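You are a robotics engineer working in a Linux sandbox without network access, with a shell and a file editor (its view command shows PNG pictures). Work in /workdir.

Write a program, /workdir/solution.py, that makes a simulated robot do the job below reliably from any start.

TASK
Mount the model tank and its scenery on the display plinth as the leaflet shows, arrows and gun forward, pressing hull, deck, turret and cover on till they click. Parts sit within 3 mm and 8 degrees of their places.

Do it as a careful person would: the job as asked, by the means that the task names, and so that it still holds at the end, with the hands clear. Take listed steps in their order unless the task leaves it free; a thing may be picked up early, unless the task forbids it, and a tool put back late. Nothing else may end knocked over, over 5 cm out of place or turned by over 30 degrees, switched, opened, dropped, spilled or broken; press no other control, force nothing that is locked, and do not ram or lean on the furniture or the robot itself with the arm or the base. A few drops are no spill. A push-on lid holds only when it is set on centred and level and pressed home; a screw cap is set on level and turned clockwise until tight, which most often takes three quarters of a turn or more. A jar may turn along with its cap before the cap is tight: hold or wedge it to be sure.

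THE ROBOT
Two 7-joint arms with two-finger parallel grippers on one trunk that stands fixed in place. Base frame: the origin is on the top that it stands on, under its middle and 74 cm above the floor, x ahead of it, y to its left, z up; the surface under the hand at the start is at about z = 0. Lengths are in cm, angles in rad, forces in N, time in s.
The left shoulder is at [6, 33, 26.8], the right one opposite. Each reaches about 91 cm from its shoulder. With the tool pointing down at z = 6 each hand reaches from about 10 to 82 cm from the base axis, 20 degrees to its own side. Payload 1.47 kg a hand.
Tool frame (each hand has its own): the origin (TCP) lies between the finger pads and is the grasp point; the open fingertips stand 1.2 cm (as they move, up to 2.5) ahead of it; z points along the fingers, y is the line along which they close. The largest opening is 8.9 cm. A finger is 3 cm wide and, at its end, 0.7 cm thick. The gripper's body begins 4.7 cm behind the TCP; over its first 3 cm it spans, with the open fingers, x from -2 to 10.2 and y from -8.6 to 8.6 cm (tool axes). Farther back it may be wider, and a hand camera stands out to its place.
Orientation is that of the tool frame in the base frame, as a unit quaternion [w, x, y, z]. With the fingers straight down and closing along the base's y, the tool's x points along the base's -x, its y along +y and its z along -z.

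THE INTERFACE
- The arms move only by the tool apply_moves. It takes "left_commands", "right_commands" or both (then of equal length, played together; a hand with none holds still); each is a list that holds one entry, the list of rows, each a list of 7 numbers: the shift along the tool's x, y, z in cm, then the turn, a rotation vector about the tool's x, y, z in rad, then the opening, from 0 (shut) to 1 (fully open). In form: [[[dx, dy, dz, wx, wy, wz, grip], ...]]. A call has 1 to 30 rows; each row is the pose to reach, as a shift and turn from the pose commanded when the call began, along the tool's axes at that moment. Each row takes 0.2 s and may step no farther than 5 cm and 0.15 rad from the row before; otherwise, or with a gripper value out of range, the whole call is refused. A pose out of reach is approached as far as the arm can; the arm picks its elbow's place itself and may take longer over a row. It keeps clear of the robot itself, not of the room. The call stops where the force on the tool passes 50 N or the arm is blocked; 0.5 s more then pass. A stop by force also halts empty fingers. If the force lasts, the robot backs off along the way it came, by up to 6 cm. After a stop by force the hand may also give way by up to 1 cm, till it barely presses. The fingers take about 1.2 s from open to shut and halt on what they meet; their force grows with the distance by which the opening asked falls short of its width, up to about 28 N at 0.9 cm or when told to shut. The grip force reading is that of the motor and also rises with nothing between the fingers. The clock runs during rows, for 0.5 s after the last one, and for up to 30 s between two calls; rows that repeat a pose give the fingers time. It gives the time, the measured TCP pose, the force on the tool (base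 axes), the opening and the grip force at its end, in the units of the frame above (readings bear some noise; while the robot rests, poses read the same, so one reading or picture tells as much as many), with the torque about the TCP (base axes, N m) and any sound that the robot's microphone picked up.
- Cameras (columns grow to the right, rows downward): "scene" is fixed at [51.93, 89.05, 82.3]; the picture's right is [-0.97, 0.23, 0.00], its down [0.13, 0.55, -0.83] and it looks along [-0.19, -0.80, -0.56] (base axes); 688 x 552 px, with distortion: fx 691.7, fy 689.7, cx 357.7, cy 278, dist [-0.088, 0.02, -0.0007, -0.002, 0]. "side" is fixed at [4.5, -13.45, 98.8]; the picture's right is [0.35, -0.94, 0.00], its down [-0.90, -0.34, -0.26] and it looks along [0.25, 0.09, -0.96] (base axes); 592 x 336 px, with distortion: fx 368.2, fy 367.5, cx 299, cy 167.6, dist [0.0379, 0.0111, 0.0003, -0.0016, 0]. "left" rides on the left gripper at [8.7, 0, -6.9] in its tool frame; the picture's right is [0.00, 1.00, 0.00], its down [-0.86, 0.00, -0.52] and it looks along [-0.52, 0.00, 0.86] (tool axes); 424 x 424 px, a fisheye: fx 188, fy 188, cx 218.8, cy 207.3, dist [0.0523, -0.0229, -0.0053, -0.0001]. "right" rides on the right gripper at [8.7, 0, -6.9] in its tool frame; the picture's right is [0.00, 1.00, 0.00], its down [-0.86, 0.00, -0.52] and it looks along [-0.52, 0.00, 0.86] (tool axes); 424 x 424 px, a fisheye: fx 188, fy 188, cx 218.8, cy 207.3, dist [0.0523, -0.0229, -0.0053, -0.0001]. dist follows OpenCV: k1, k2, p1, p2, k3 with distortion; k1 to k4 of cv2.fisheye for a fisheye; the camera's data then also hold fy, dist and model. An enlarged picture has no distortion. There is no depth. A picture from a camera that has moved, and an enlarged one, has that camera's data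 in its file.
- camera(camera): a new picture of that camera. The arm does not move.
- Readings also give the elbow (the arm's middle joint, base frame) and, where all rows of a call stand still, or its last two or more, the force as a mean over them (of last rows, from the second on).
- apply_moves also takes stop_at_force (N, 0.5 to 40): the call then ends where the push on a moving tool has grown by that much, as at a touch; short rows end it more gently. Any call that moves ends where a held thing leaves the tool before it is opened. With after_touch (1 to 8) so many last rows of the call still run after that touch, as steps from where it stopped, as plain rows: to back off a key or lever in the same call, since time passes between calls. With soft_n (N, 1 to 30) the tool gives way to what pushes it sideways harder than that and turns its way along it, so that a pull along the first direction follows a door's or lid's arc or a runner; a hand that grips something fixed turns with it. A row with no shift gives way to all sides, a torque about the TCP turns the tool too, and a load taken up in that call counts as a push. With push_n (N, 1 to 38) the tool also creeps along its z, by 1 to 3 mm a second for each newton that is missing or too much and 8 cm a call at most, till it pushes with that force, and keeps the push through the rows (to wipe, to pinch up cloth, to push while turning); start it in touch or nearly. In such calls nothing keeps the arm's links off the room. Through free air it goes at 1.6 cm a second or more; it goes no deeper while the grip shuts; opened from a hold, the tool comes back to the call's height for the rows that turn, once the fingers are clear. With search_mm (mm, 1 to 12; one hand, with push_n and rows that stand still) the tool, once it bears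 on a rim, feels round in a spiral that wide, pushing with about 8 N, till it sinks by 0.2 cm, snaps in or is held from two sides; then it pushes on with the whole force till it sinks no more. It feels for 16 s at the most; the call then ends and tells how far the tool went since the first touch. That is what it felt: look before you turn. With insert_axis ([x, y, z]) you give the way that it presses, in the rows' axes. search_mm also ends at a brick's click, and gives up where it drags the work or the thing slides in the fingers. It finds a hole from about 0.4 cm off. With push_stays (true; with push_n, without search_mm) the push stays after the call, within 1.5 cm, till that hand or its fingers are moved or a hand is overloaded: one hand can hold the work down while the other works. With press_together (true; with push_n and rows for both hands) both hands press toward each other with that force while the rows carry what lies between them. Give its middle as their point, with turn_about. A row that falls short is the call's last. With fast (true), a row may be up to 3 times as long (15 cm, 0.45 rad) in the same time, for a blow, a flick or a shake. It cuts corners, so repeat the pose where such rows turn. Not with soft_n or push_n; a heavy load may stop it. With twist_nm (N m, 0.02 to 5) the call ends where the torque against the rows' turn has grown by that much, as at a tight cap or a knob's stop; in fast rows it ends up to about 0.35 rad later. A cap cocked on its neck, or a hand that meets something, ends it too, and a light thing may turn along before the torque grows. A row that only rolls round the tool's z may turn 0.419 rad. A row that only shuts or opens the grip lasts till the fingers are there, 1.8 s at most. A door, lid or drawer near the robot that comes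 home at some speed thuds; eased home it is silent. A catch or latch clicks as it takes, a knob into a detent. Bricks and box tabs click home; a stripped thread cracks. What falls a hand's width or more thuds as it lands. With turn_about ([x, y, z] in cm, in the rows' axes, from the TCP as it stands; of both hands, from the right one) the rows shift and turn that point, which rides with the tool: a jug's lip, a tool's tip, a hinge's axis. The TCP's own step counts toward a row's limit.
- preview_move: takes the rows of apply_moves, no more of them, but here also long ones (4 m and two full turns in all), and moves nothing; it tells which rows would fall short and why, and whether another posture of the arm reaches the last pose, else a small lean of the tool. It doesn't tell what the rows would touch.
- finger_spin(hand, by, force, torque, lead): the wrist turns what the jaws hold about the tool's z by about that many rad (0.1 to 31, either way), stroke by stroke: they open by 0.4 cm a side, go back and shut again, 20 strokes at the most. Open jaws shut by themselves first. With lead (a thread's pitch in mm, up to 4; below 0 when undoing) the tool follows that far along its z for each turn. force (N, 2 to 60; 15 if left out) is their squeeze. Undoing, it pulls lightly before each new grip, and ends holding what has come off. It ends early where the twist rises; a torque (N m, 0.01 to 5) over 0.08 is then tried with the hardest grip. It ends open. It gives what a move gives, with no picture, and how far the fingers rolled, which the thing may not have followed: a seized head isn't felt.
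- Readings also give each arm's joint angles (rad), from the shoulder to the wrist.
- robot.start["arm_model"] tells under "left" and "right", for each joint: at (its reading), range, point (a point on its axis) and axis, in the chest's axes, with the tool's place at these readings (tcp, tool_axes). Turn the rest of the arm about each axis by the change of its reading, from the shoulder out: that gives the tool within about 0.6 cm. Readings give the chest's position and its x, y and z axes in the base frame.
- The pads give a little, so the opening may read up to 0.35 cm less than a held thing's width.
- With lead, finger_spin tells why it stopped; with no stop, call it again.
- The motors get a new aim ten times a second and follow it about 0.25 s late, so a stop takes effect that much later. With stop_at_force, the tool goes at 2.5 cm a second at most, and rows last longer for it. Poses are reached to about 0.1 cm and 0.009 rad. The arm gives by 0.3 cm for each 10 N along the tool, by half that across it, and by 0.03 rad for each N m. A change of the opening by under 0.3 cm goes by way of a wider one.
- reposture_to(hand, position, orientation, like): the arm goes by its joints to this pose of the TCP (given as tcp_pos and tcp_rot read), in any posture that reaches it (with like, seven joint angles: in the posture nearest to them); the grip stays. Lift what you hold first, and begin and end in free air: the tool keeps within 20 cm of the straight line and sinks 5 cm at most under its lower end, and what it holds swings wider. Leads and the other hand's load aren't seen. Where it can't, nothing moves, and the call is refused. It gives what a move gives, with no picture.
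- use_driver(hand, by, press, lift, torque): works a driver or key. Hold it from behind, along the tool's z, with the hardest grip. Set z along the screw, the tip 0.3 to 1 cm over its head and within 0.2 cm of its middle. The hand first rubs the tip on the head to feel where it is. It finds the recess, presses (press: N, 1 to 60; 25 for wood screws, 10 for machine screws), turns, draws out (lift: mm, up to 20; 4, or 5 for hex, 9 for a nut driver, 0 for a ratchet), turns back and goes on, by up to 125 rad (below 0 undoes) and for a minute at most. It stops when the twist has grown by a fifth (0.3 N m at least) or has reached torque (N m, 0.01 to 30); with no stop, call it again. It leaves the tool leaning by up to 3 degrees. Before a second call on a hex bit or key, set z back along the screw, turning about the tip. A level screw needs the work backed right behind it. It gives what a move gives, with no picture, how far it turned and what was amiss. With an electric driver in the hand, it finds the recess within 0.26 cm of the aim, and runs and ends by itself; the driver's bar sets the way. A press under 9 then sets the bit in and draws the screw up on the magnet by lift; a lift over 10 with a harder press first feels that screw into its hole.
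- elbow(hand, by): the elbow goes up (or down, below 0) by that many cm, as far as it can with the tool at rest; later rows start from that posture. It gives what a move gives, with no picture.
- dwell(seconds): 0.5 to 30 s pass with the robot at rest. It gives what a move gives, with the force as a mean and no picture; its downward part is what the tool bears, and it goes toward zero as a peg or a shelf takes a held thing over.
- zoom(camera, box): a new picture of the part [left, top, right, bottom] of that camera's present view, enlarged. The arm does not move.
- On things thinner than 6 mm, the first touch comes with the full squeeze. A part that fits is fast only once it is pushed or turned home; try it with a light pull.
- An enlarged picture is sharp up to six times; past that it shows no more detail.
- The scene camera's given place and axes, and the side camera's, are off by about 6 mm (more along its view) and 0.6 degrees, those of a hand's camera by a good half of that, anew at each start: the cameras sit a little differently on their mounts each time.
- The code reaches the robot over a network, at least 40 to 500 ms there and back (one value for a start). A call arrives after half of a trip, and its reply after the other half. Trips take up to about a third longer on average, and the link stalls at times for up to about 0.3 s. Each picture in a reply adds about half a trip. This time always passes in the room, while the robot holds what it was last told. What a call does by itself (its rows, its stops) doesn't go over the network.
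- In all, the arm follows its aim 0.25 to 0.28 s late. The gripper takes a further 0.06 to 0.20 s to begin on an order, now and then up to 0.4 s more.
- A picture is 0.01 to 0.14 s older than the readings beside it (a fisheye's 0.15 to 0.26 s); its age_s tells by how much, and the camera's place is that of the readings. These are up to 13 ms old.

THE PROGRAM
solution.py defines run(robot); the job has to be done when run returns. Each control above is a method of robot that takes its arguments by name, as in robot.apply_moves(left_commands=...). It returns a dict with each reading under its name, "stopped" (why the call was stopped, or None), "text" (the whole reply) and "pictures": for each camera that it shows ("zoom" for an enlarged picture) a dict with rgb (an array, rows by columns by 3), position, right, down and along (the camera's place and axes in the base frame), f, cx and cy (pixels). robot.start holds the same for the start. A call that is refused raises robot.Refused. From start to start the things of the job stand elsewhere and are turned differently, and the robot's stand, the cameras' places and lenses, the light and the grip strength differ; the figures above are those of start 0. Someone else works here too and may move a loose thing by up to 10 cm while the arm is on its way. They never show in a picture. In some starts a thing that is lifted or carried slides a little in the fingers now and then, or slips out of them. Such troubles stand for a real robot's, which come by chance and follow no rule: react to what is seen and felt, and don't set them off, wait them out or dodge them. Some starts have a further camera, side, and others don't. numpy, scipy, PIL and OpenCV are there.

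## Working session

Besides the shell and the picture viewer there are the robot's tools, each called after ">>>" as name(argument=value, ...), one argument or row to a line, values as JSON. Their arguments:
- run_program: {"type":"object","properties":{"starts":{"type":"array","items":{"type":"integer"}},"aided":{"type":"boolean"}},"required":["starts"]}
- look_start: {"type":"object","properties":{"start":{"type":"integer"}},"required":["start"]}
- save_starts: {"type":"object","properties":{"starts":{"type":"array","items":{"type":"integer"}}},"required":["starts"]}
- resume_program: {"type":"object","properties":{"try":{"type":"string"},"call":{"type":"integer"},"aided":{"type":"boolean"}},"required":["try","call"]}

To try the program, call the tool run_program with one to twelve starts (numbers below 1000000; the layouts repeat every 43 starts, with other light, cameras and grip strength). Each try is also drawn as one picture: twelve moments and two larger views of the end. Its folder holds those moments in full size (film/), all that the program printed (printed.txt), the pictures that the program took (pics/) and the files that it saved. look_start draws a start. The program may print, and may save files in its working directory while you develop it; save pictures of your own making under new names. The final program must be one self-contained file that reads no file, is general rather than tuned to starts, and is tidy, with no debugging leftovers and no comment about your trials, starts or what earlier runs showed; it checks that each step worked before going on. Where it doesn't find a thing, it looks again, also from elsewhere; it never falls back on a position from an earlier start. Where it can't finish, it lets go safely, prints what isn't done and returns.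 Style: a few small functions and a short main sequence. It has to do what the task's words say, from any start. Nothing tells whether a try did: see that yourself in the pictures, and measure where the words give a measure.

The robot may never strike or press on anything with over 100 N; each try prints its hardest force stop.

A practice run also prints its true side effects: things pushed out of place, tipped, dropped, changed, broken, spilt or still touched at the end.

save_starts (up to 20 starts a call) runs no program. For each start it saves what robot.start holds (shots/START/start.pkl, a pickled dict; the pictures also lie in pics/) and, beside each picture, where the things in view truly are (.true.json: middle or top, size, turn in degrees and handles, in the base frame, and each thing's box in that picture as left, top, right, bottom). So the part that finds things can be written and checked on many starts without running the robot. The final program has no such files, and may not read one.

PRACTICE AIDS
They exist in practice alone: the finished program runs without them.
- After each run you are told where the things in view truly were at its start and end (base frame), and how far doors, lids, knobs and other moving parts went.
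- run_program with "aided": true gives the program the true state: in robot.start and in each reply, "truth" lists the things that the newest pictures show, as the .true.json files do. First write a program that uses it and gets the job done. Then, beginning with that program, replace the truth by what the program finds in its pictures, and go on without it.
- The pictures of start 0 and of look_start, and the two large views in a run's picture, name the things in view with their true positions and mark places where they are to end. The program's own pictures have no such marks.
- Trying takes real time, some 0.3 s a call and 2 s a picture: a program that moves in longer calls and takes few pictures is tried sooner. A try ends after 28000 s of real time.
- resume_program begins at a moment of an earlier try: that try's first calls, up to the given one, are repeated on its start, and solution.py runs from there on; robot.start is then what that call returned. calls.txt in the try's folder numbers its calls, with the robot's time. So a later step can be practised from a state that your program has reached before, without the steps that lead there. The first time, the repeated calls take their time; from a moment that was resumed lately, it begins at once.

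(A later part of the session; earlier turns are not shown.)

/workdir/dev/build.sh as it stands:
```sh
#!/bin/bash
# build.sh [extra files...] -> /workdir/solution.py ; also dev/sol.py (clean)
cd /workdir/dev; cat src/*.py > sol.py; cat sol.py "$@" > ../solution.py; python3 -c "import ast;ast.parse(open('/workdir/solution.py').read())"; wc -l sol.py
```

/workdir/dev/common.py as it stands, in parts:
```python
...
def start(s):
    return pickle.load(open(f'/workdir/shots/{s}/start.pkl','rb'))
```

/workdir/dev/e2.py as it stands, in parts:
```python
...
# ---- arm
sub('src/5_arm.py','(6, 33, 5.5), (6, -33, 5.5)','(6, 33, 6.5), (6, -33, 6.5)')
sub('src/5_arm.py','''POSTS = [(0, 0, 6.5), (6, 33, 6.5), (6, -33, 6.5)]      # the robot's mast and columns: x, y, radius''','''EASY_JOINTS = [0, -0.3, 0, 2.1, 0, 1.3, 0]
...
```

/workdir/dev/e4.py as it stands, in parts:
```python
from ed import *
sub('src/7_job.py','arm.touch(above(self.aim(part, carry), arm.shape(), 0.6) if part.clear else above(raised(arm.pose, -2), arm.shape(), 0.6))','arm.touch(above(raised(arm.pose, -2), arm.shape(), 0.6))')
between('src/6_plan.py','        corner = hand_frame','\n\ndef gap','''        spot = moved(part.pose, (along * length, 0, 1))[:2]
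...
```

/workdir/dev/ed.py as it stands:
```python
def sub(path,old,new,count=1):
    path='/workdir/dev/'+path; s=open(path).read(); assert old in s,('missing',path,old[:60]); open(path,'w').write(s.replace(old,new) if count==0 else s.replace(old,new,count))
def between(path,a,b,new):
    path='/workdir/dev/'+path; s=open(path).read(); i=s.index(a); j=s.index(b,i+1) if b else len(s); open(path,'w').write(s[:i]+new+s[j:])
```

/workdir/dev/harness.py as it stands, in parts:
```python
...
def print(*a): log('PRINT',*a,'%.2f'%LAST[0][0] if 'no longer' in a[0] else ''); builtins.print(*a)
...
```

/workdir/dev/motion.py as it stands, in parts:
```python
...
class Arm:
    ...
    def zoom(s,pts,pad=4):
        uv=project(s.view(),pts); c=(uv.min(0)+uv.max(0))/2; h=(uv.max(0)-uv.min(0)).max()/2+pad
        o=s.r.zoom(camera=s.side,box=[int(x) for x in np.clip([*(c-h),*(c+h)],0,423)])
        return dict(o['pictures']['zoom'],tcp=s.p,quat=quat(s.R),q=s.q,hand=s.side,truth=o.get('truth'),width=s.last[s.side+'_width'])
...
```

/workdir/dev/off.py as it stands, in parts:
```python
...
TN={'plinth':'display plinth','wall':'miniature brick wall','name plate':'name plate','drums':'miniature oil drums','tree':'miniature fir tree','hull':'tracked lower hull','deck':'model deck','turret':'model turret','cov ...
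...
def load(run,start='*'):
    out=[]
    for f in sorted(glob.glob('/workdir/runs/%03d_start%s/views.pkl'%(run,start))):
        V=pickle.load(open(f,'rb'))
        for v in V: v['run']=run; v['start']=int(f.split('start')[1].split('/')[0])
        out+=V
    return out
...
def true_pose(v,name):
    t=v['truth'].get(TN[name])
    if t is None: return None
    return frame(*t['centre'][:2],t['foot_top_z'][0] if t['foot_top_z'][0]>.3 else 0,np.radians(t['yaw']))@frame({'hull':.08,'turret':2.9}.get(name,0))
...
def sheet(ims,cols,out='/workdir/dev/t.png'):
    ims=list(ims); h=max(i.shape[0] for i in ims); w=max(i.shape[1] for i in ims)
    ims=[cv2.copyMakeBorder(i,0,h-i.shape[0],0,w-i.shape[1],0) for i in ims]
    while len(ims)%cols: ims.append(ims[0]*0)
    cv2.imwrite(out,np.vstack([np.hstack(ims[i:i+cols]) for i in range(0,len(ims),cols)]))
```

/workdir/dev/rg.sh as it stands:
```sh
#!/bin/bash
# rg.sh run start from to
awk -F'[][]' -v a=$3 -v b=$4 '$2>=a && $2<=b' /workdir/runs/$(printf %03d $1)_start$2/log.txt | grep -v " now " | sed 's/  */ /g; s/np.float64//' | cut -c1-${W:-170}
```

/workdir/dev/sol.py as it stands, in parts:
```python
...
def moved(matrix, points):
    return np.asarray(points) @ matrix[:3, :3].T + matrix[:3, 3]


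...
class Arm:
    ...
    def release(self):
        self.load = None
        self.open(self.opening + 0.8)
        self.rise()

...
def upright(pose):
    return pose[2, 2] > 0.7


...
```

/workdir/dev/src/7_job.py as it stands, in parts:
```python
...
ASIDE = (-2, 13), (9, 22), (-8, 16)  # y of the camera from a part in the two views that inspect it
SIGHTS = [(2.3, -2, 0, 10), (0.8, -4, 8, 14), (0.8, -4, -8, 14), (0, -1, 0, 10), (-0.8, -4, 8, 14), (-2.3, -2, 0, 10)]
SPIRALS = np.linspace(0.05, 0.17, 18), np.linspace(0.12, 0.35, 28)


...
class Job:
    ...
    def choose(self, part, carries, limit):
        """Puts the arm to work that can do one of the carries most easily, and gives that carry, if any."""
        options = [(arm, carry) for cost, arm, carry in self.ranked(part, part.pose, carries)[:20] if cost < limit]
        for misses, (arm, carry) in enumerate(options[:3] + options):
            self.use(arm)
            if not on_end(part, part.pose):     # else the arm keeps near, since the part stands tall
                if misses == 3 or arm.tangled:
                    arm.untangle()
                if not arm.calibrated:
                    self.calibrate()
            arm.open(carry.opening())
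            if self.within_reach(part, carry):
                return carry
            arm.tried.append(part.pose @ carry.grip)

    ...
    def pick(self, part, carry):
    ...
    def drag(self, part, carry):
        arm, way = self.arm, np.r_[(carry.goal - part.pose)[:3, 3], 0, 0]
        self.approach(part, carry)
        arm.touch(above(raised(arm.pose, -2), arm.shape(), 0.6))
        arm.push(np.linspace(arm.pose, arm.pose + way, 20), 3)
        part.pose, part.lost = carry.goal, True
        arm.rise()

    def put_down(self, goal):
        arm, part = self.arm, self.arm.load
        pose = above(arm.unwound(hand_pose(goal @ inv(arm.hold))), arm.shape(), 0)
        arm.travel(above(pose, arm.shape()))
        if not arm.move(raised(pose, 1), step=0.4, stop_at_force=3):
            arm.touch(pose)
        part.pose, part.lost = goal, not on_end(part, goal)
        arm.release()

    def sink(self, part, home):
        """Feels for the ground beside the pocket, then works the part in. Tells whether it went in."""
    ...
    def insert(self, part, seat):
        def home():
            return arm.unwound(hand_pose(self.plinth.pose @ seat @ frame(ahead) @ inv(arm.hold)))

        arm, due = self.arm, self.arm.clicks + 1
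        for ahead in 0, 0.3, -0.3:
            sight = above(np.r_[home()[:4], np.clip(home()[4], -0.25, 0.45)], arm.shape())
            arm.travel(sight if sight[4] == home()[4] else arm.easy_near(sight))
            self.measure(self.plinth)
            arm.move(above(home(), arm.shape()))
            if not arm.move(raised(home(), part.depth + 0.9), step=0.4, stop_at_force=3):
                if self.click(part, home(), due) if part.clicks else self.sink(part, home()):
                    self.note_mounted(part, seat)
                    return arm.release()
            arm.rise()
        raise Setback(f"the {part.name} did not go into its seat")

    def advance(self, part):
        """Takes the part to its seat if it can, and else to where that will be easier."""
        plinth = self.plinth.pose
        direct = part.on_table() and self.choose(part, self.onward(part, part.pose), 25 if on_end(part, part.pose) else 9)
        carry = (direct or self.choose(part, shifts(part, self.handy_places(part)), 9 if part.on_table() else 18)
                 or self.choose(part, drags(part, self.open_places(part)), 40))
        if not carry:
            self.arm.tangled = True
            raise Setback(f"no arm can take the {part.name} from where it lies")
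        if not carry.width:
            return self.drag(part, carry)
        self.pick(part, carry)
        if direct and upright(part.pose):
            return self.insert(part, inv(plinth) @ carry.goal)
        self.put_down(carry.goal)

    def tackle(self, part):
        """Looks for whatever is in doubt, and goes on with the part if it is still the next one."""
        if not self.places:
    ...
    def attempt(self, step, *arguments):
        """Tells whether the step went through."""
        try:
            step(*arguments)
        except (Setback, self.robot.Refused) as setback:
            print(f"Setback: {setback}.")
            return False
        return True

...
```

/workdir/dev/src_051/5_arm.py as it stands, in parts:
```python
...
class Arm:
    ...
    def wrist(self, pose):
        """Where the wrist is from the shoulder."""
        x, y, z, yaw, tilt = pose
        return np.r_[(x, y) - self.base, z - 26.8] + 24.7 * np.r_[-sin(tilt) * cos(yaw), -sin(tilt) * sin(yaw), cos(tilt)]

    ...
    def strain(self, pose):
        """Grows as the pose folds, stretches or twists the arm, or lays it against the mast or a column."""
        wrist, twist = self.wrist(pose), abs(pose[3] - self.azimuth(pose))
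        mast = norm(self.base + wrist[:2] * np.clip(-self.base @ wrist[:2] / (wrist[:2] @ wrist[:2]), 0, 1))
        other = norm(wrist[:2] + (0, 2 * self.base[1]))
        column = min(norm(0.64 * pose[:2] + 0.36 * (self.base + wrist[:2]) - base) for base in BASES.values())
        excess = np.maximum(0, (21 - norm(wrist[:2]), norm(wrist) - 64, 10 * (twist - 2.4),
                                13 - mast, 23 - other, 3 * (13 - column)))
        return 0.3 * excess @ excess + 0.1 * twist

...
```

```bash
cd /workdir/dev; cp -r src src_052; sed -n '/===== cover/,$p' ../runs/052_start225/log.txt | sed 's/  */ /g' | cut -c1-150; ./rg.sh 52 239 88 330 | grep -v "measure\|touch\|wiggle" | cut -c1-180;  sed -n '/===== deck/,/===== turret/p' ../runs/052_start216/log.txt | sed 's/  */ /g' | cut -c1-150
```

```text
[236] ===== cover t 472.8
[237] choose 9 ('right', [39.75, 18.13, 5.12, -0.52, 0.0], [29.53, 1.93, 6.12, -0.18, 0.0], np.float64(0.3))
[239] measure cover 0.67 fit moved 0.11 ('err', [0.22, -0.14, 0.0, 0.09])
[242] measure cover 0.58 fit moved 0.02 ('err', [0.21, -0.12, 0.0, -0.03])
[244] MOVED clear display cover [39.8, 18.6, 2.9] 151.0 -> [39.9, 18.8, 2.9] 151.0 0
[246] MOVED clear display cover [39.9, 18.8, 2.9] 151.0 -> [39.8, 18.9, 3.6] 151.0 0
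[247] picked w 5.81 16.2 5.19
[248] SLID cover [-0.04 -0.06 0.22 0. ] hand tilt 0.00 z 12.6 tilt 0
[249] measure plinth 0.59 fit moved 0.13 ('err', [0.1, -0.01, 0.0, -0.07])
[251] SLID cover [0.02 0.01 0.54 0. ] hand tilt 0.00 z 7.9 tilt 0
[252] MOVED clear display cover [29.9, 2.0, 5.0] 170.0 -> [29.9, 2.0, 4.7] 170.0 0
[252] touch 0.93 [0.2, 0.0, 0.7] 3 ('off', [-0.18, -0.13, 0.7, -0.0], 'tilt', 0)
[253] light grip 3.5
[254] touch 1.50 [0.9, -0.1, 0.2] 3 ('off', [-0.18, -0.13, 0.7, -0.0], 'tilt', 0)
[255] MOVED display plinth [29.7, 1.9, 1.2] 170.0 -> [29.9, 1.9, 1.2] 170.0 0
[255] MOVED clear display cover [29.9, 2.0, 4.7] 170.0 -> [29.8, 1.9, 4.0] 170.0 0
[255] wiggle 18 0.87 3
[256] touch 0.86 [1.0, -0.6, -0.2] 3 ('off', [0.12, -0.08, 0.1, -0.0], 'tilt', 0)
[257] wiggle 28 0.85 3
[258] touch 0.72 [0.3, -0.2, -1.0] 4 ('off', [0.0, -0.0, 0.0, -0.0], 'tilt', 0)
[262] DONE cover ('off', [0.0, -0.0, 0.0, -0.0], 'tilt', 0)
[264] PRINT All parts are mounted. 
[264] END real 512 cpu 42 pics 69
[94] MOVED name plate [37.2, -6.9, 1.0] -59.0 -> [37.2, -6.9, 1.8] -59.0 0
[95] right [37.3 -7.05 10.58] F [0.5, -0.6, 0.3] w 0.41 stopped in row 7 (right hand): the held thing left the tool; the comma 
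[95] PRINT Setback: the name plate slipped out of the fingers. 
[104] inspect name plate [37. -7.] 0.93 ([36.12, -7.39, 0.0, -155.0], 'lying', ([36.0, -7.3, 0.4], -64.0, 96, [-0.1, 0.9]))
[107] choose 9 None
[108] choose 9 ('right', [36.12, -7.39, 2.44, 0.44, 0.0], [34.94, -27.21, 2.44, -1.57, 0.0], (2.3))
[117] MOVED name plate [35.9, -7.3, 0.4] -64.0 -> [36.0, -7.2, 1.1] -64.0 96
[118] picked w 4.62 12.9 4.0
[119] right [ 34.86 -26.97 9.94] F [1.0, -0.1, 0.3] w 3.94 stopped in row 21 (right hand): the held thing left the tool; the comm 
[119] PRINT Setback: the name plate slipped out of the fingers. 
[129] inspect name plate [ 37. -25.] 0.95 ([37.5, -25.9, 0.0, -60.0], 'lying', ([37.3, -25.7, 0.4], -149.0, 96, [-0.1, 0.9]))
[132] choose 9 None
[133] choose 9 ('right', [37.5, -25.9, 2.44, -1.05, 0.0], [34.94, -27.21, 2.44, 1.57, 0.0], (2.2))
[143] MOVED name plate [37.3, -25.7, 0.4] -149.0 -> [37.3, -25.8, 1.2] -149.0 96
[144] picked w 4.59 12.7 3.97
[149] put_down [ 34.94 -28.2 0.44 180. 0. 96. ] ([34.8, -27.3, 0.4], 0.0, 96, [-0.1, 0.9])
[156] inspect name plate [ 35. -28.] 0.94 ([35.0, -27.32, 0.0, 90.0], 'lying', ([34.8, -27.3, 0.4], 0.0, 96, [-0.1, 0.9]))
[157] choose 9 ('right', [35.0, -25.9, 2.66, -1.57, 0.98], [35.0, -29.78, 2.16, -1.57, -0.7], (1.5))
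[167] MOVED name plate [34.9, -27.3, 0.4] 0.0 -> [34.9, -27.3, 1.1] 0.0 96
[168] picked w 4.62 13.5 4.0
[169] SLID name plate [ -0.09 0.06 -0. -95. ] hand tilt -0.70 z 10.1 tilt 1
[172] MOVED name plate [34.9, -27.3, 1.4] 0.0 -> [34.9, -27.3, 1.0] 0.0 0
[173] put_down [ 35. -27.32 0. 180. 0. 0. ] ([34.9, -27.3, 1.0], 0.0, 0, [0.0, 1.9])
[181] inspect name plate [ 35. -27.] 0.94 ('err', [0.18, -0.15, 0.0, 0.0])
[182] choose 9 ('right', [35.08, -27.45, 3.21, 0.0, 0.0], [23.04, -15.48, 4.51, 1.55, 0.0], (1.0))
[191] MOVED name plate [34.9, -27.3, 1.0] 0.0 -> [34.9, -27.4, 1.7] 0.0 0
[192] picked w 0.5 8.0 0.31
[196] SLID name plate [ 0.02 -0.02 0.31 0. ] hand tilt 0.00 z 5.9 tilt 0
[205] DONE name plate ('off', [-0.07, 0.08, 0.0, 180.0], 'tilt', 0)
[205] ===== drums t 484.4
[220] calibrated left [ 0.306 -0.223 -0.418 -0.005 0.005 0.002] ('err', [-0.02, 0.22, 0.0, -0.23])
[221] choose 9 ('left', [14.24, 20.55, 3.61, 1.05, 0.38], [23.16, -30.34, 4.91, -1.59, 0.38], (5.4))
[230] MOVED miniature oil drums [14.1, 20.9, 0.9] 62.0 -> [14.1, 20.9, 1.7] 62.0 0
[231] picked w 0.87 7.0 0.52
[234] SLID drums [0.1 0.2 0.11 0. ] hand tilt 0.38 z 11.0 tilt 0
[244] DONE drums ('off', [0.03, -0.03, 0.0, 0.0], 'tilt', 0)
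[244] ===== tree t 580.2
[245] left [ 23.41 -30.37 18.93] F [-0.4, -0.5, -0.8] w 1.6 None ['SHORT']
[245] PRINT Setback: the left arm fell short. 
[247] left [ 23.41 -30.38 18.93] F [0.1, 1.0, -0.2] w 2.41 stopped in row 1 (left hand): the arm was blocked (arm near the other 
[249] WARN untangled left
[257] inspect tree [ 32. -12.] 0.97 ('err', [0.11, -0.19, 0.0, 55.0])
[261] WARN in_seat name plate 0.58 ('off', [-0.07, -0.02, 0.0, 180.0], 'tilt', 0)
[263] choose 9 ('right', [32.46, -12.25, 3.2, 0.44, 0.0], [25.9, -30.61, 4.5, -0.02, 0.0], (1.8))
[272] MOVED miniature fir tree [32.3, -12.0, 2.1] 14.0 -> [32.3, -12.0, 2.9] 14.0 0
[273] picked w 1.97 12.9 1.35
[279] right [ 25.78 -30.52 5.94] F [-0.9, 0.0, 0.6] w 1.97 None ['SHORT']
[279] PRINT Setback: the right arm fell short. 
[281] SLID tree [-0.1 -0.05 -0.07 6. ] hand tilt 0.00 z 16.6 tilt 6
[282] WARN untangled right
[286] MOVED miniature fir tree [32.3, -12.0, 2.2] 14.0 -> [32.3, -12.2, 2.1] 14.0 0
[287] put_down [ 32.23 -12.18 0. 68.5 0. 0. ] ([32.3, -12.2, 2.1], 14.0, 0, [0.0, 4.2])
[294] inspect tree [ 32. -12.] 0.98 ('err', [0.13, -0.14, 0.0, 1.0])
[298] WARN in_seat name plate 0.59 ('off', [-0.07, -0.02, 0.0, 180.0], 'tilt', 0)
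[300] choose 9 ('right', [32.46, -12.31, 3.2, 0.26, 0.0], [25.88, -30.6, 4.5, -0.02, 0.0], (3.3))
[309] MOVED miniature fir tree [32.3, -12.1, 2.1] 14.0 -> [32.4, -12.1, 2.9] 14.0 0
[310] picked w 1.97 12.8 1.35
[323] DONE tree ('off', [-0.04, 0.08, 0.0, 101.0], 'tilt', 0)
[323] ===== hull t 747.7
[329] WARN in_seat name plate 0.58 ('off', [0.06, -0.04, 0.0, -179.0], 'tilt', 0)
[192] ===== deck t 381.4
[193] choose 9 ('right', [37.0, -25.56, 2.87, -1.66, 0.0], [14.96, -11.1, 6.14, -0.45, 0.0], np.float64(1.0))
[196] measure deck 0.97 fit moved 0.07 ('err', [0.05, 0.05, 0.0, -0.6])
[199] measure deck 0.97 fit moved 0.10 ('err', [0.03, 0.03, 0.0, -0.75])
[203] MOVED model deck [37.0, -25.6, 0.5] 86.0 -> [37.0, -25.6, 1.3] 86.0 0
[204] picked w 4.01 16.8 3.39
[205] right [ 19.57 -14.42 10.3 ] F [0.2, 0.1, -0.6] w 3.35 stopped in row 12 (right hand): the held thing left the tool; the comm 
[205] PRINT Setback: the deck slipped out of the fingers. 
[214] inspect deck [ 29. -18.] 0.97 ([29.37, -17.69, 0.0, 115.0], 'up', ([29.4, -17.6, 0.8], 115.0, 15, [-0.2, 1.8]))
[216] measure plinth 0.93 fit moved 0.04 ('err', [-0.08, -0.05, 0.0, -0.01])
[218] WARN in_seat name plate 0.35 ('off', [-0.01, -0.01, 0.0, 180.0], 'tilt', 0)
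[222] measure plinth 0.93 fit moved 0.13 ('err', [-0.03, 0.02, 0.0, 0.08])
[224] choose 9 ('right', [29.37, -17.69, 2.87, -1.13, 0.0], [14.85, -11.16, 6.14, -0.45, 0.0], np.float64(1.0))
[227] measure deck 0.96 fit moved 0.15 ([29.33, -17.47, 0.0, 115.22], 'up', ([29.4, -17.6, 0.8], 115.0, 15, [-0.2, 1.8]))
[230] measure deck 0.95 fit moved 0.02 ([29.34, -17.37, 0.0, 115.21], 'up', ([29.4, -17.6, 0.8], 115.0, 15, [-0.2, 1.8]))
[234] MOVED model deck [29.4, -17.5, 0.8] 115.0 -> [29.3, -17.5, 1.6] 115.0 16
[235] picked w 4.02 16.7 3.4
[237] measure plinth 0.67 fit moved 0.05 ('err', [-0.07, -0.0, 0.0, 0.03])
[240] MOVED model deck [15.0, -11.2, 5.2] 154.0 -> [15.0, -11.2, 4.4] 154.0 16
[240] touch -0.26 [-0.3, -0.6, 0.8] 1 ('off', [-0.18, -0.01, 0.13, 0.0], 'tilt', 16)
[241] light grip 3.9
[242] touch 0.27 [0.3, 0.8, 0.3] 1 ('off', [-0.27, -0.05, 0.03, 0.0], 'tilt', 16)
[243] MOVED display plinth [15.6, -11.5, 1.2] 154.0 -> [15.9, -11.5, 1.2] 154.0 0
[243] wiggle 18 0.28 1
[244] touch 0.28 [-0.2, -0.1, 1.5] 1 ('off', [0.05, 0.21, 0.03, 0.0], 'tilt', 16)
[245] MOVED display plinth [15.9, -11.5, 1.2] 154.0 -> [16.3, -11.2, 1.2] 154.0 0
[245] wiggle 28 0.28 1
[246] touch 0.25 [-0.2, -0.4, 0.6] 1 ('off', [0.14, 0.71, 0.03, 0.0], 'tilt', 16)
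[247] MOVED model deck [15.1, -11.3, 4.3] 154.0 -> [15.1, -11.3, 4.0] 154.0 7
[250] touch 0.36 [1.1, -0.5, 0.4] 1 ('off', [0.14, 0.71, 0.33, 0.0], 'tilt', 0)
[252] PRESSED deck 1 ('off', [0.09, 0.57, 0.03, 0.0], 'tilt', 6)
[254] light grip 27.4
[258] measure plinth 0.68 fit moved 0.06 ('err', [-0.03, -0.01, 0.0, -0.24])
[261] MOVED model deck [15.5, -10.8, 4.9] 153.0 -> [15.4, -10.8, 4.3] 153.0 7
[261] touch -0.20 [-0.2, -0.5, 0.0] 1 ('off', [0.09, 0.12, 0.23, -1.0], 'tilt', 7)
[262] light grip 3.7
[263] MOVED model deck [15.4, -10.8, 4.2] 153.0 -> [15.4, -10.8, 3.8] 154.0 0
[263] touch -0.25 [-0.6, -0.9, 0.0] 2 ('off', [0.0, 0.08, 0.03, 0.0], 'tilt', 0)
[267] DONE deck ('off', [0.0, 0.08, 0.03, -1.0], 'tilt', 0)
[267] ===== turret t 522.1
```

```bash
cd /workdir/dev; python3 pl.py > a.txt; cat > /tmp/e.py <<'EOF'
from ed import *
sub('src/5_arm.py','''(21 - norm(wrist[:2]), norm(wrist) - 64, 10 * (twist - 2.4),
                                13 - mast,''','''(21 - norm(wrist[:2]), 2 * (21.8 - norm(wrist)), norm(wrist) - 64,
                                10 * (twist - 2.4), 13 - mast,''')
EOF
PYTHONPATH=. python3 /tmp/e.py; ./build.sh harness.py; python3 pl.py > b.txt; diff a.txt b.txt | grep "^[<>]" | cut -c1-220
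```

```text
1271 sol.py
< 0 [  30.  -13. -180.] r0.9 l2.0 r1.1 r1.6 r2.2 r3.3 r4.3 r0.2
< 1 [ 15. -11. 155.] r1.4 r1.2 r3.3 r6.2 r3.2 r1.0 r3.4 r0.3
< 2 [  19.   -1. -179.] r3.2 r1.0 r2.3 [tree [ 50. -14.  50.] r7.4: r8.4] r1.0 r0.9 r1.3 r0.2
< 3 [ 18. -11.  54.] r5.5 r2.2 r0.9 r1.6 r5.4 r0.8 r2.7 l1.2
< 4 [ 29.  -9. -86.] r1.0 r1.0 r1.0 r1.5 r1.8 r0.8 r2.8 r0.4
< 5 [ 31. -10.  40.] r0.8 r1.0 l1.9 r2.1 r3.0 r0.8 r3.3 r0.1
< 6 [ 22.  -2. 173.] r1.0 r1.4 r1.1 r1.8 r0.5 r0.9 r2.6 r0.2
< 7 [ 29.  27. -43.] l3.1 l3.1 r0.9 r1.5 r2.6 r0.8 r3.4 r0.2
> 0 [  30.  -13. -180.] r0.9 l2.0 r1.1 r1.6 r3.0 r3.4 r4.3 r0.2
> 1 [ 15. -11. 155.] r1.4 r1.2 r3.3 r6.2 r5.2 r1.0 r3.4 r0.3
> 2 [  19.   -1. -179.] r4.0 r1.0 r2.3 [tree [ 50. -14.  50.] r7.4: r8.4] r1.9 r0.9 r1.3 r0.2
> 3 [ 18. -11.  54.] [wall [ 40. -37.   9.] r7.6: r3.7] r2.2 r0.9 r1.6 [hull [  20.  -29. -102.] l13.4: r3.9] r0.8 r2.7 l2.3
> 4 [ 29.  -9. -86.] r1.0 r1.0 r1.0 r1.5 r2.7 r0.8 r2.8 r0.4
> 5 [ 31. -10.  40.] r0.8 r1.0 l1.9 r2.1 r3.9 r0.8 r3.3 r0.1
> 6 [ 22.  -2. 173.] r1.0 r1.4 r1.1 r1.8 r0.5 r0.9 r5.0 r0.2
> 7 [ 29.  27. -43.] l3.1 r3.3 r0.9 r1.5 r2.9 r0.8 r3.4 r0.2
< 12 [ 32. -26. -89.] r4.2 r1.1 r0.9 r1.5 r2.7 r2.4 r1.1 r0.2
< 13 [ 19.   2. 165.] r1.0 l2.0 r2.4 l5.7 [hull [  6. -24. -16.] r19.3: r19.5 drag r10.5 [  3.4 -23.2   4.6   2.4  -0.4] [-2.3  5.5]] r0.9 r1.2 r0.2
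< 14 [ 22. -11. 174.] r1.0 r4.3 r2.1 r1.7 r0.8 r4.1 r1.3 r0.2
< 15 [  27.  -30. -136.] r2.9 r0.9 r3.4 r2.9 r3.8 r0.9 r1.2 r0.1
< 16 [ 18. -11. 171.] r0.9 r1.1 r1.9 r1.5 r1.9 r0.8 r3.4 r0.1
< 17 [  31.  -21. -179.] r0.8 r1.0 r1.0 r2.1 r2.2 r2.5 r4.3 r0.2
< 18 [ 29.  -6. 167.] r1.0 r1.0 r2.2 r1.8 r2.3 r0.9 r1.2 r0.3
< 19 [ 28. -37.   6.] r4.2 r2.4 r0.9 r2.4 r0.3 r0.8 r1.0 r0.2
< 20 [ 24.  -8. -92.] r0.9 r1.0 r1.1 r1.6 r1.8 r1.9 r4.3 r0.2
< 21 [ 22. -32.  79.] r4.3 r3.4 r1.1 r2.4 [hull [ 13. -51.  57.] r7.9: r5.0] r3.2 r3.4 r2.5
> 12 [ 32. -26. -89.] r4.2 r1.1 r0.9 r2.1 r2.9 r2.4 r1.1 r0.2
> 13 [ 19.   2. 165.] r1.0 l2.0 r2.4 l5.7 [hull [  6. -24. -16.] r19.3: r19.6 drag l11.6 [  3.4 -22.5   4.6  -2.4   0.7] [-2.3  5.5]] r0.9 r1.2 r0.2
> 14 [ 22. -11. 174.] r1.0 r4.3 r2.1 r1.7 r1.8 r4.1 r1.3 r0.2
> 15 [  27.  -30. -136.] r2.9 r2.0 r3.4 r3.1 r6.4 r1.4 r1.4 r0.1
> 16 [ 18. -11. 171.] r0.9 r1.1 r1.9 r1.5 r3.3 r0.8 r3.4 r0.1
> 17 [  31.  -21. -179.] r0.8 r1.0 r1.2 r2.3 r2.2 r2.5 r5.8 r0.2
> 18 [ 29.  -6. 167.] r1.0 r1.0 r2.2 r1.8 r2.8 r1.8 r1.2 r0.3
> 19 [ 28. -37.   6.] r4.2 r3.1 r0.9 r2.4 r0.3 r0.8 r1.0 r1.3
> 20 [ 24.  -8. -92.] r0.9 r1.0 r1.1 r1.7 r2.7 r1.9 r4.3 r0.2
> 21 [ 22. -32.  79.] r5.2 r4.2 r2.2 r2.4 [hull [ 13. -51.  57.] r14.9: r5.2] r3.6 r3.9 r3.3
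< 23 [21. -4. 91.] r1.0 r1.0 r0.8 r1.8 r0.9 r0.8 r2.8 r0.2
< 24 [ 24. -22. -91.] r0.9 r1.1 l5.7 r1.9 r3.0 r3.1 r3.4 r0.1
< 25 [ 15. -17.   7.] r3.2 r4.8 r1.7 r1.5 [hull [  21.  -40. -136.] r9.1: r4.5] r3.3 r4.2 r1.4
< 26 [ 30. -12. -90.] r1.0 r3.3 r1.0 r1.5 r0.6 r0.9 r3.3 r0.2
< 27 [ 35. -33.  22.] r1.0 r1.1 r0.9 r1.8 r2.1 r1.9 r1.0 r0.1
< 28 [26. -7. 20.] r1.0 r1.0 r1.0 r1.8 r5.1 r0.9 r3.3 r0.1
< 29 [ 31. -11. -90.] r0.9 r1.1 r1.1 r2.8 r1.2 r0.9 r3.0 r0.2
< 30 [ 13. -16. -93.] r0.9 r1.9 r4.3 r4.6 [hull [ 27. -38. -10.] r11.3: r3.0] [deck [ 16. -35. -99.] l29.7: r22.8 drag r6.8 [ 15.6 -35.3   3.8   0.   -0.4] [5.5 2.3]] r2.7 r1.3
< 31 [ 32.  -0. 167.] r0.9 r1.1 r1.1 r1.7 r1.8 r0.9 r2.6 r0.3
< 32 [ 38. -17. -94.] r0.9 r1.1 r0.9 r1.5 r0.4 r2.9 r3.9 r0.2
< 33 [ 22.  -2. 177.] r0.9 r3.4 [drums [22. 19. 36.] l7.3: r3.1] r1.6 r0.5 r0.8 r3.2 r0.2
< 34 [29. -3. 14.] r0.9 r1.1 l1.9 r2.2 r3.8 r0.9 r2.6 r0.2
< 35 [ 21. -26. -63.] r2.3 r3.5 r2.4 r2.5 r4.0 r4.0 r4.3 r3.3
< 36 [17. -2. 16.] r3.2 l3.3 r1.0 r1.5 r3.7 r1.0 r3.3 r0.2
> 23 [21. -4. 91.] r1.0 r1.0 r0.8 r1.8 r2.8 r0.8 r2.8 r0.2
> 24 [ 24. -22. -91.] r0.9 r1.1 l6.2 r2.7 [hull [  0. -17. 148.] r12.1: r3.2] r3.4 r3.5 r0.2
> 25 [ 15. -17.   7.] r4.0 r5.1 r1.7 r1.5 [hull [  21.  -40. -136.] r17.8: r4.7] r3.3 r4.2 r1.4
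> 26 [ 30. -12. -90.] r1.4 r4.1 r1.0 r1.5 r0.6 r0.9 r3.3 r0.2
> 27 [ 35. -33.  22.] r1.0 r1.1 r0.9 r1.8 r2.1 r3.3 r1.0 r0.1
> 28 [26. -7. 20.] r1.0 r1.4 r1.0 r1.8 r5.8 r0.9 r3.3 r0.1
> 29 [ 31. -11. -90.] r0.9 r1.1 r1.1 r3.4 r1.7 r0.9 r3.0 r0.2
> 30 [ 13. -16. -93.] r0.9 r1.9 r4.3 r4.6 [hull [ 27. -38. -10.] r31.4: r3.0] [deck [ 16. -35. -99.] l29.7: r26.2 drag l8.6 [ 16.5 -34.9   3.8  -2.4   0.7] [5.5 2.3]] r2.7 r1.3
> 31 [ 32.  -0. 167.] r0.9 r1.1 r1.1 r1.7 r2.8 r0.9 r2.6 r0.3
> 32 [ 38. -17. -94.] r0.9 r1.1 r0.9 r1.5 r0.4 r3.2 r3.9 r0.2
> 33 [ 22.  -2. 177.] r0.9 r4.1 [drums [22. 19. 36.] l7.3: r3.1] r1.6 r0.6 r0.8 r3.2 r0.2
> 34 [29. -3. 14.] r0.9 r1.1 l1.9 r2.2 r3.8 r0.9 r3.6 r0.2
> 35 [ 21. -26. -63.] r2.3 r3.5 r3.2 r2.9 [hull [ 17. -46. 108.] r8.5: r5.7] r4.4 r4.8 r4.2
> 36 [17. -2. 16.] r3.2 l3.3 r1.0 r1.5 r5.1 r1.0 r3.3 r0.2
< 38 [26. -1. 90.] r0.9 r1.3 r0.8 r1.6 r0.5 r3.1 r1.4 r0.3
< 39 [ 17. -11.   0.] r2.1 r1.2 r0.9 r1.5 r0.8 r3.4 r1.6 r0.3
< 40 [ 26.  23. 176.] r1.8 r1.4 r3.3 r3.8 r3.4 r1.3 r1.4 r0.3
< 41 [17.  2.  7.] r3.3 r3.4 r3.6 r1.9 r0.6 r1.5 r2.1 r0.2
< 42 [ 28. -48. -92.] r3.3 r3.1 r1.0 r1.6 r0.6 r0.8 r2.8 r0.5
> 38 [26. -1. 90.] r0.9 r1.3 r0.8 r1.6 r0.5 r3.5 r1.4 r0.3
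> 39 [ 17. -11.   0.] r2.1 r2.0 r0.9 r1.5 r1.7 r3.4 r1.6 r0.3
> 40 [ 26.  23. 176.] r2.2 r2.4 r3.3 r3.8 r3.4 r1.3 r1.4 r0.3
> 41 [17.  2.  7.] r3.3 r3.4 r4.5 r2.4 r0.6 r2.9 r2.1 r0.2
> 42 [ 28. -48. -92.] r4.1 r3.1 r1.0 r1.6 r0.6 r0.8 r2.8 r0.5
```

```bash
cd /workdir/dev; cp src_052/5_arm.py src/; ./build.sh harness.py; ls ../runs | head -30; ls ../runs/001*/ ../runs/001*/pics ../runs/002*/pics | head -70; ls /workdir
```

```text
1271 sol.py
002_start1
005_start0
006_start0
007_start8
008_start8
009_start8
010_start8
011_start8
012_start8
013_start8
014_start8
015_start8
016_start8
017_start8
018_start8
019_start8
020_start8
021_start8
022_start8
023_start1
024_start1
025_start0
026_start29
026_start4
026_start5
027_start1
027_start2
027_start3
027_start8
028_start6
../runs/002_start1/pics:
000_left.json
000_left.png
000_right.json
000_right.png
000_scene.json
000_scene.png
000_side.json
000_side.png
dev
pics
runs
shots
solution.py
start0ls: cannot access '../runs/001*/': No such file or directory
ls: cannot access '../runs/001*/pics': No such file or directory
```

```bash
cd /workdir/dev; ls ../pics | head; cp ../solution.py /tmp/keep.py; cat > ../solution.py <<'EOF'
import numpy as np, cv2
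def run(robot):
    p=robot.start['pictures']['side']
    def px(q):
        d=np.array(q)-p['position']; z=d@p['along']; return p['cx']+p['f']*(d@p['right'])/z, p['cy']+p['f']*(d@p['down'])/z
    P=np.array([px((x,y,z)) for x,z in ((54.7,0),(74,26.5)) for y in (-30,12.5)])
    a,b=P.min(0).clip(0),P.max(0); print(a,b)
    r=robot.zoom(camera='side',box=[int(a[0]),int(a[1]),int(b[0]),int(b[1])]); cv2.imwrite('leaf.png',r['pictures']['zoom']['rgb'][...,::-1])
    rows=[[0,-1.2*i,0,0,-0.085*i,0,1] for i in range(1,13)]
    robot.apply_moves(left_commands=[rows]); robot.dwell(seconds=1)
    for i,bx in enumerate(([90,150,230,400],[205,150,345,400])):
        r=robot.zoom(camera='left',box=bx); cv2.imwrite('leaf%d.png'%i,r['pictures']['zoom']['rgb'][::-1,::-1,::-1])
EOF
```

```text
(no output)
```

>>> run_program(
  starts=[0],
  aided=true,
)

```text
start 0: the program ran to its end; ended at 5 s after 5 calls; force stops 0; side effects: none; picture: runs/053_start0/film.png
truly, at the start (base frame, cm): display plinth middle [29.6, -13.4, 1.2], turned -180.0 degrees; miniature brick wall middle [33.8, 7.0, 1.2], turned -139.0 degrees; name plate middle [43.3, -4.6, 1.0], turned -153.0 degrees; miniature fir tree middle [48.4, -7.3, 2.1], turned 88.0 degrees; miniature oil drums middle [19.9, -2.7, 0.9], turned -32.0 degrees; tracked lower hull middle [8.2, -18.5, 0.9], turned 90.0 degrees; model deck middle [22.1, -27.9, 0.5], turned -56.0 degrees; model turret middle [43.6, -27.7, 0.7], turned 40.0 degrees; clear display cover middle [18.4, 11.4, 2.9], turned -53.0 degrees; display case leaflet middle [64.4, -8.6, 13.3], turned -89.0 degrees; toy tank carton middle [67.0, 29.1, 15.0], turned -92.0 degrees
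truly, at the end (base frame, cm): display plinth middle [29.6, -13.4, 1.2], turned -180.0 degrees; miniature brick wall middle [33.8, 7.0, 1.2], turned -139.0 degrees; name plate middle [43.3, -4.6, 1.0], turned -153.0 degrees; miniature fir tree middle [48.4, -7.3, 2.1], turned 88.0 degrees; miniature oil drums middle [19.9, -2.7, 0.9], turned -32.0 degrees; tracked lower hull middle [8.2, -18.5, 0.9], turned 90.0 degrees; model deck middle [22.1, -27.9, 0.5], turned -56.0 degrees; model turret middle [43.6, -27.7, 0.7], turned 40.0 degrees; clear display cover middle [18.4, 11.4, 2.9], turned -53.0 degrees; display case leaflet middle [64.4, -8.6, 13.3], turned -89.0 degrees
[275.9885722   0.       ] [470.01528028 119.91706506]
```

```bash
cd /workdir/dev; ./build.sh; python3 -c "
from off import *
sheet([cv2.imread('/workdir/runs/053_start0/leaf%s.png'%i) for i in (1,0,'')],3)"
```

```text
1271 sol.py
```

View /workdir/dev/t.png

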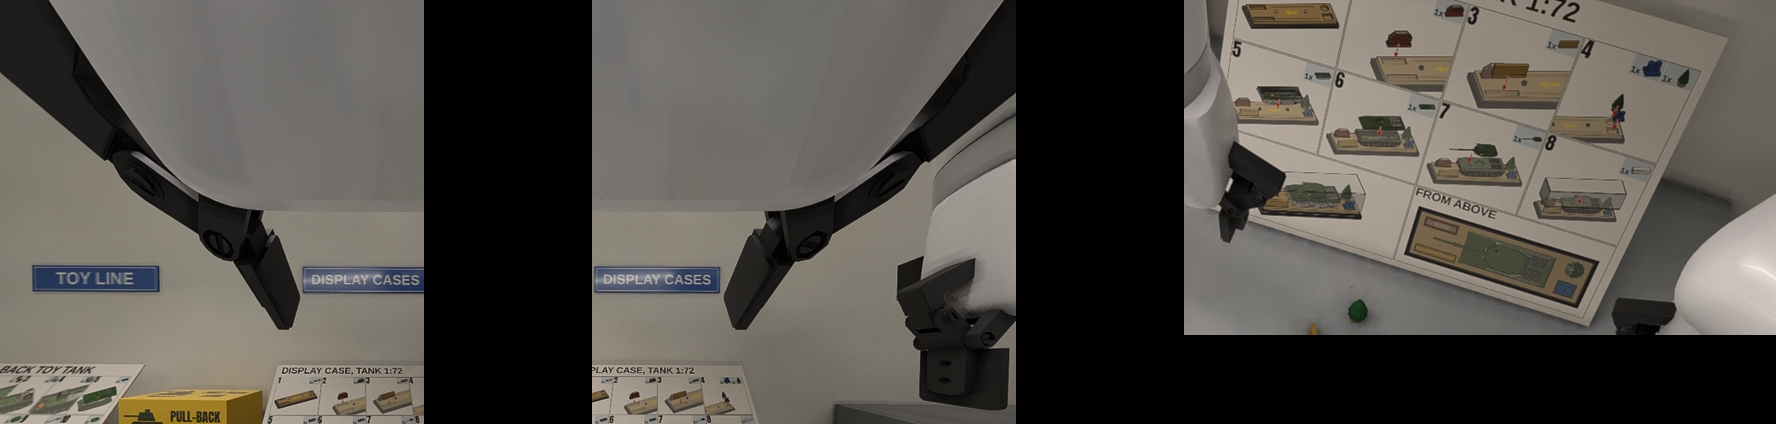

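```bash
cd /workdir/dev; python3 - <<'EOF'
from off import *
V=load(52); ims=[]
for n in ('name plate','wall','drums'):
    C=[]
    for v in V:
        T=true_pose(v,n)
        if T is None or v['pic'].get('model')=='fisheye' or v['truth'][TN[n]]['tilt']>5: continue
        e=moved(inv(T),np.array(v['pic']['position'])); p=v['pic']; d=moved(T,(0,0,1))-p['position']; z=d@p['along']
        u,w=p['cx']+p['f']*(d@p['right'])/z,p['cy']+p['f']*(d@p['down'])/z
        if 110<u<314 and 110<w<314 and p['f']/z>22: C.append((e[1]/norm(e),len(C),v,int(u),int(w)))
    C.sort()
    for s,_,v,u,w in (C[0],C[-1]):
        im=cv2.imdecode(v['pic']['rgb'],-1)[w-100:w+100,u-100:u+100,::-1]; im=cv2.resize(im,None,fx=1.5,fy=1.5); cv2.putText(im,'%.2f'%s,(3,14),0,.5,(0,0,255)); ims.append(im)
sheet(ims[::2]+ims[1::2],3)
EOF
```

```text
(no output)
```

View /workdir/dev/t.png

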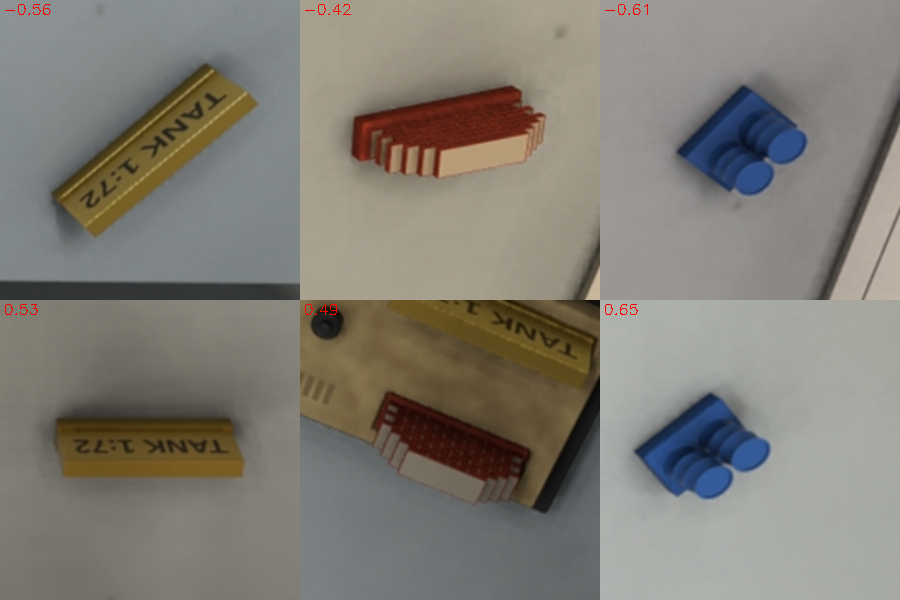

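```bash
cd /workdir/dev; grep -c "HEARD.*pop" ../runs/04[3-9]*/log.txt ../runs/05*/log.txt | grep -v ":0"; cat > /tmp/e.py <<'EOF'
from ed import *
sub('src/7_job.py','''                    return arm.release()
''','''                    arm.release()
                    return
''')
sub('src/7_job.py','''            return self.drag(part, carry)
        self.pick(part, carry)
        if direct and upright(part.pose):
            return self.insert(part, inv(plinth) @ carry.goal)
        self.put_down(carry.goal)
''','''            self.drag(part, carry)
            return
        self.pick(part, carry)
        if direct and upright(part.pose):
            self.insert(part, inv(plinth) @ carry.goal)
        else:
            self.put_down(carry.goal)
''')
sub('src/7_job.py','''        """Tells whether the step went through."""''','''        """Tells whether the step went through. A picture that can't be evaluated counts as a setback too."""''')
sub('src/7_job.py','except (Setback, self.robot.Refused) as setback','except (Setback, self.robot.Refused, ValueError, cv2.error) as setback')
sub('src/7_job.py','''        for misses, (arm, carry) in enumerate(options[:3] + options):
''','''        for misses, (arm, carry) in enumerate(options[:3] + options):   # the best get another try from an easy posture
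''')
sub('src/7_job.py','''(-2.3, -2, 0, 10)]
SPIRALS = np.linspace(0.05, 0.17, 18), np.linspace(0.12, 0.35, 28)
''','''(-2.3, -2, 0, 10)]
SPIRALS = np.linspace(0.05, 0.17, 18), np.linspace(0.12, 0.35, 28)     # radii of the searches for a seat
''')
sub('src/7_job.py','''SIGHTS = [(2.3, -2, 0, 10), (0.8, -4, 8, 14), (0.8, -4, -8, 14), (0, -1, 0, 10),''','''SIGHTS = [(2.3, -2, 0, 10), (0.8, -4, 8, 14), (0.8, -4, -8, 14),       # the hand's twist and place in the calibrating views
          (0, -1, 0, 10),''')
EOF
PYTHONPATH=. python3 /tmp/e.py; ./build.sh; python3 -m pyflakes ../solution.py; awk 'length>125' ../solution.py | wc -l; cp -r src src_054; md5sum ../solution.py
```

```text
1275 sol.py
3
b746caa587e4ccc60aa070104327f781  ../solution.py
python3.13: No module named pyflakes
```

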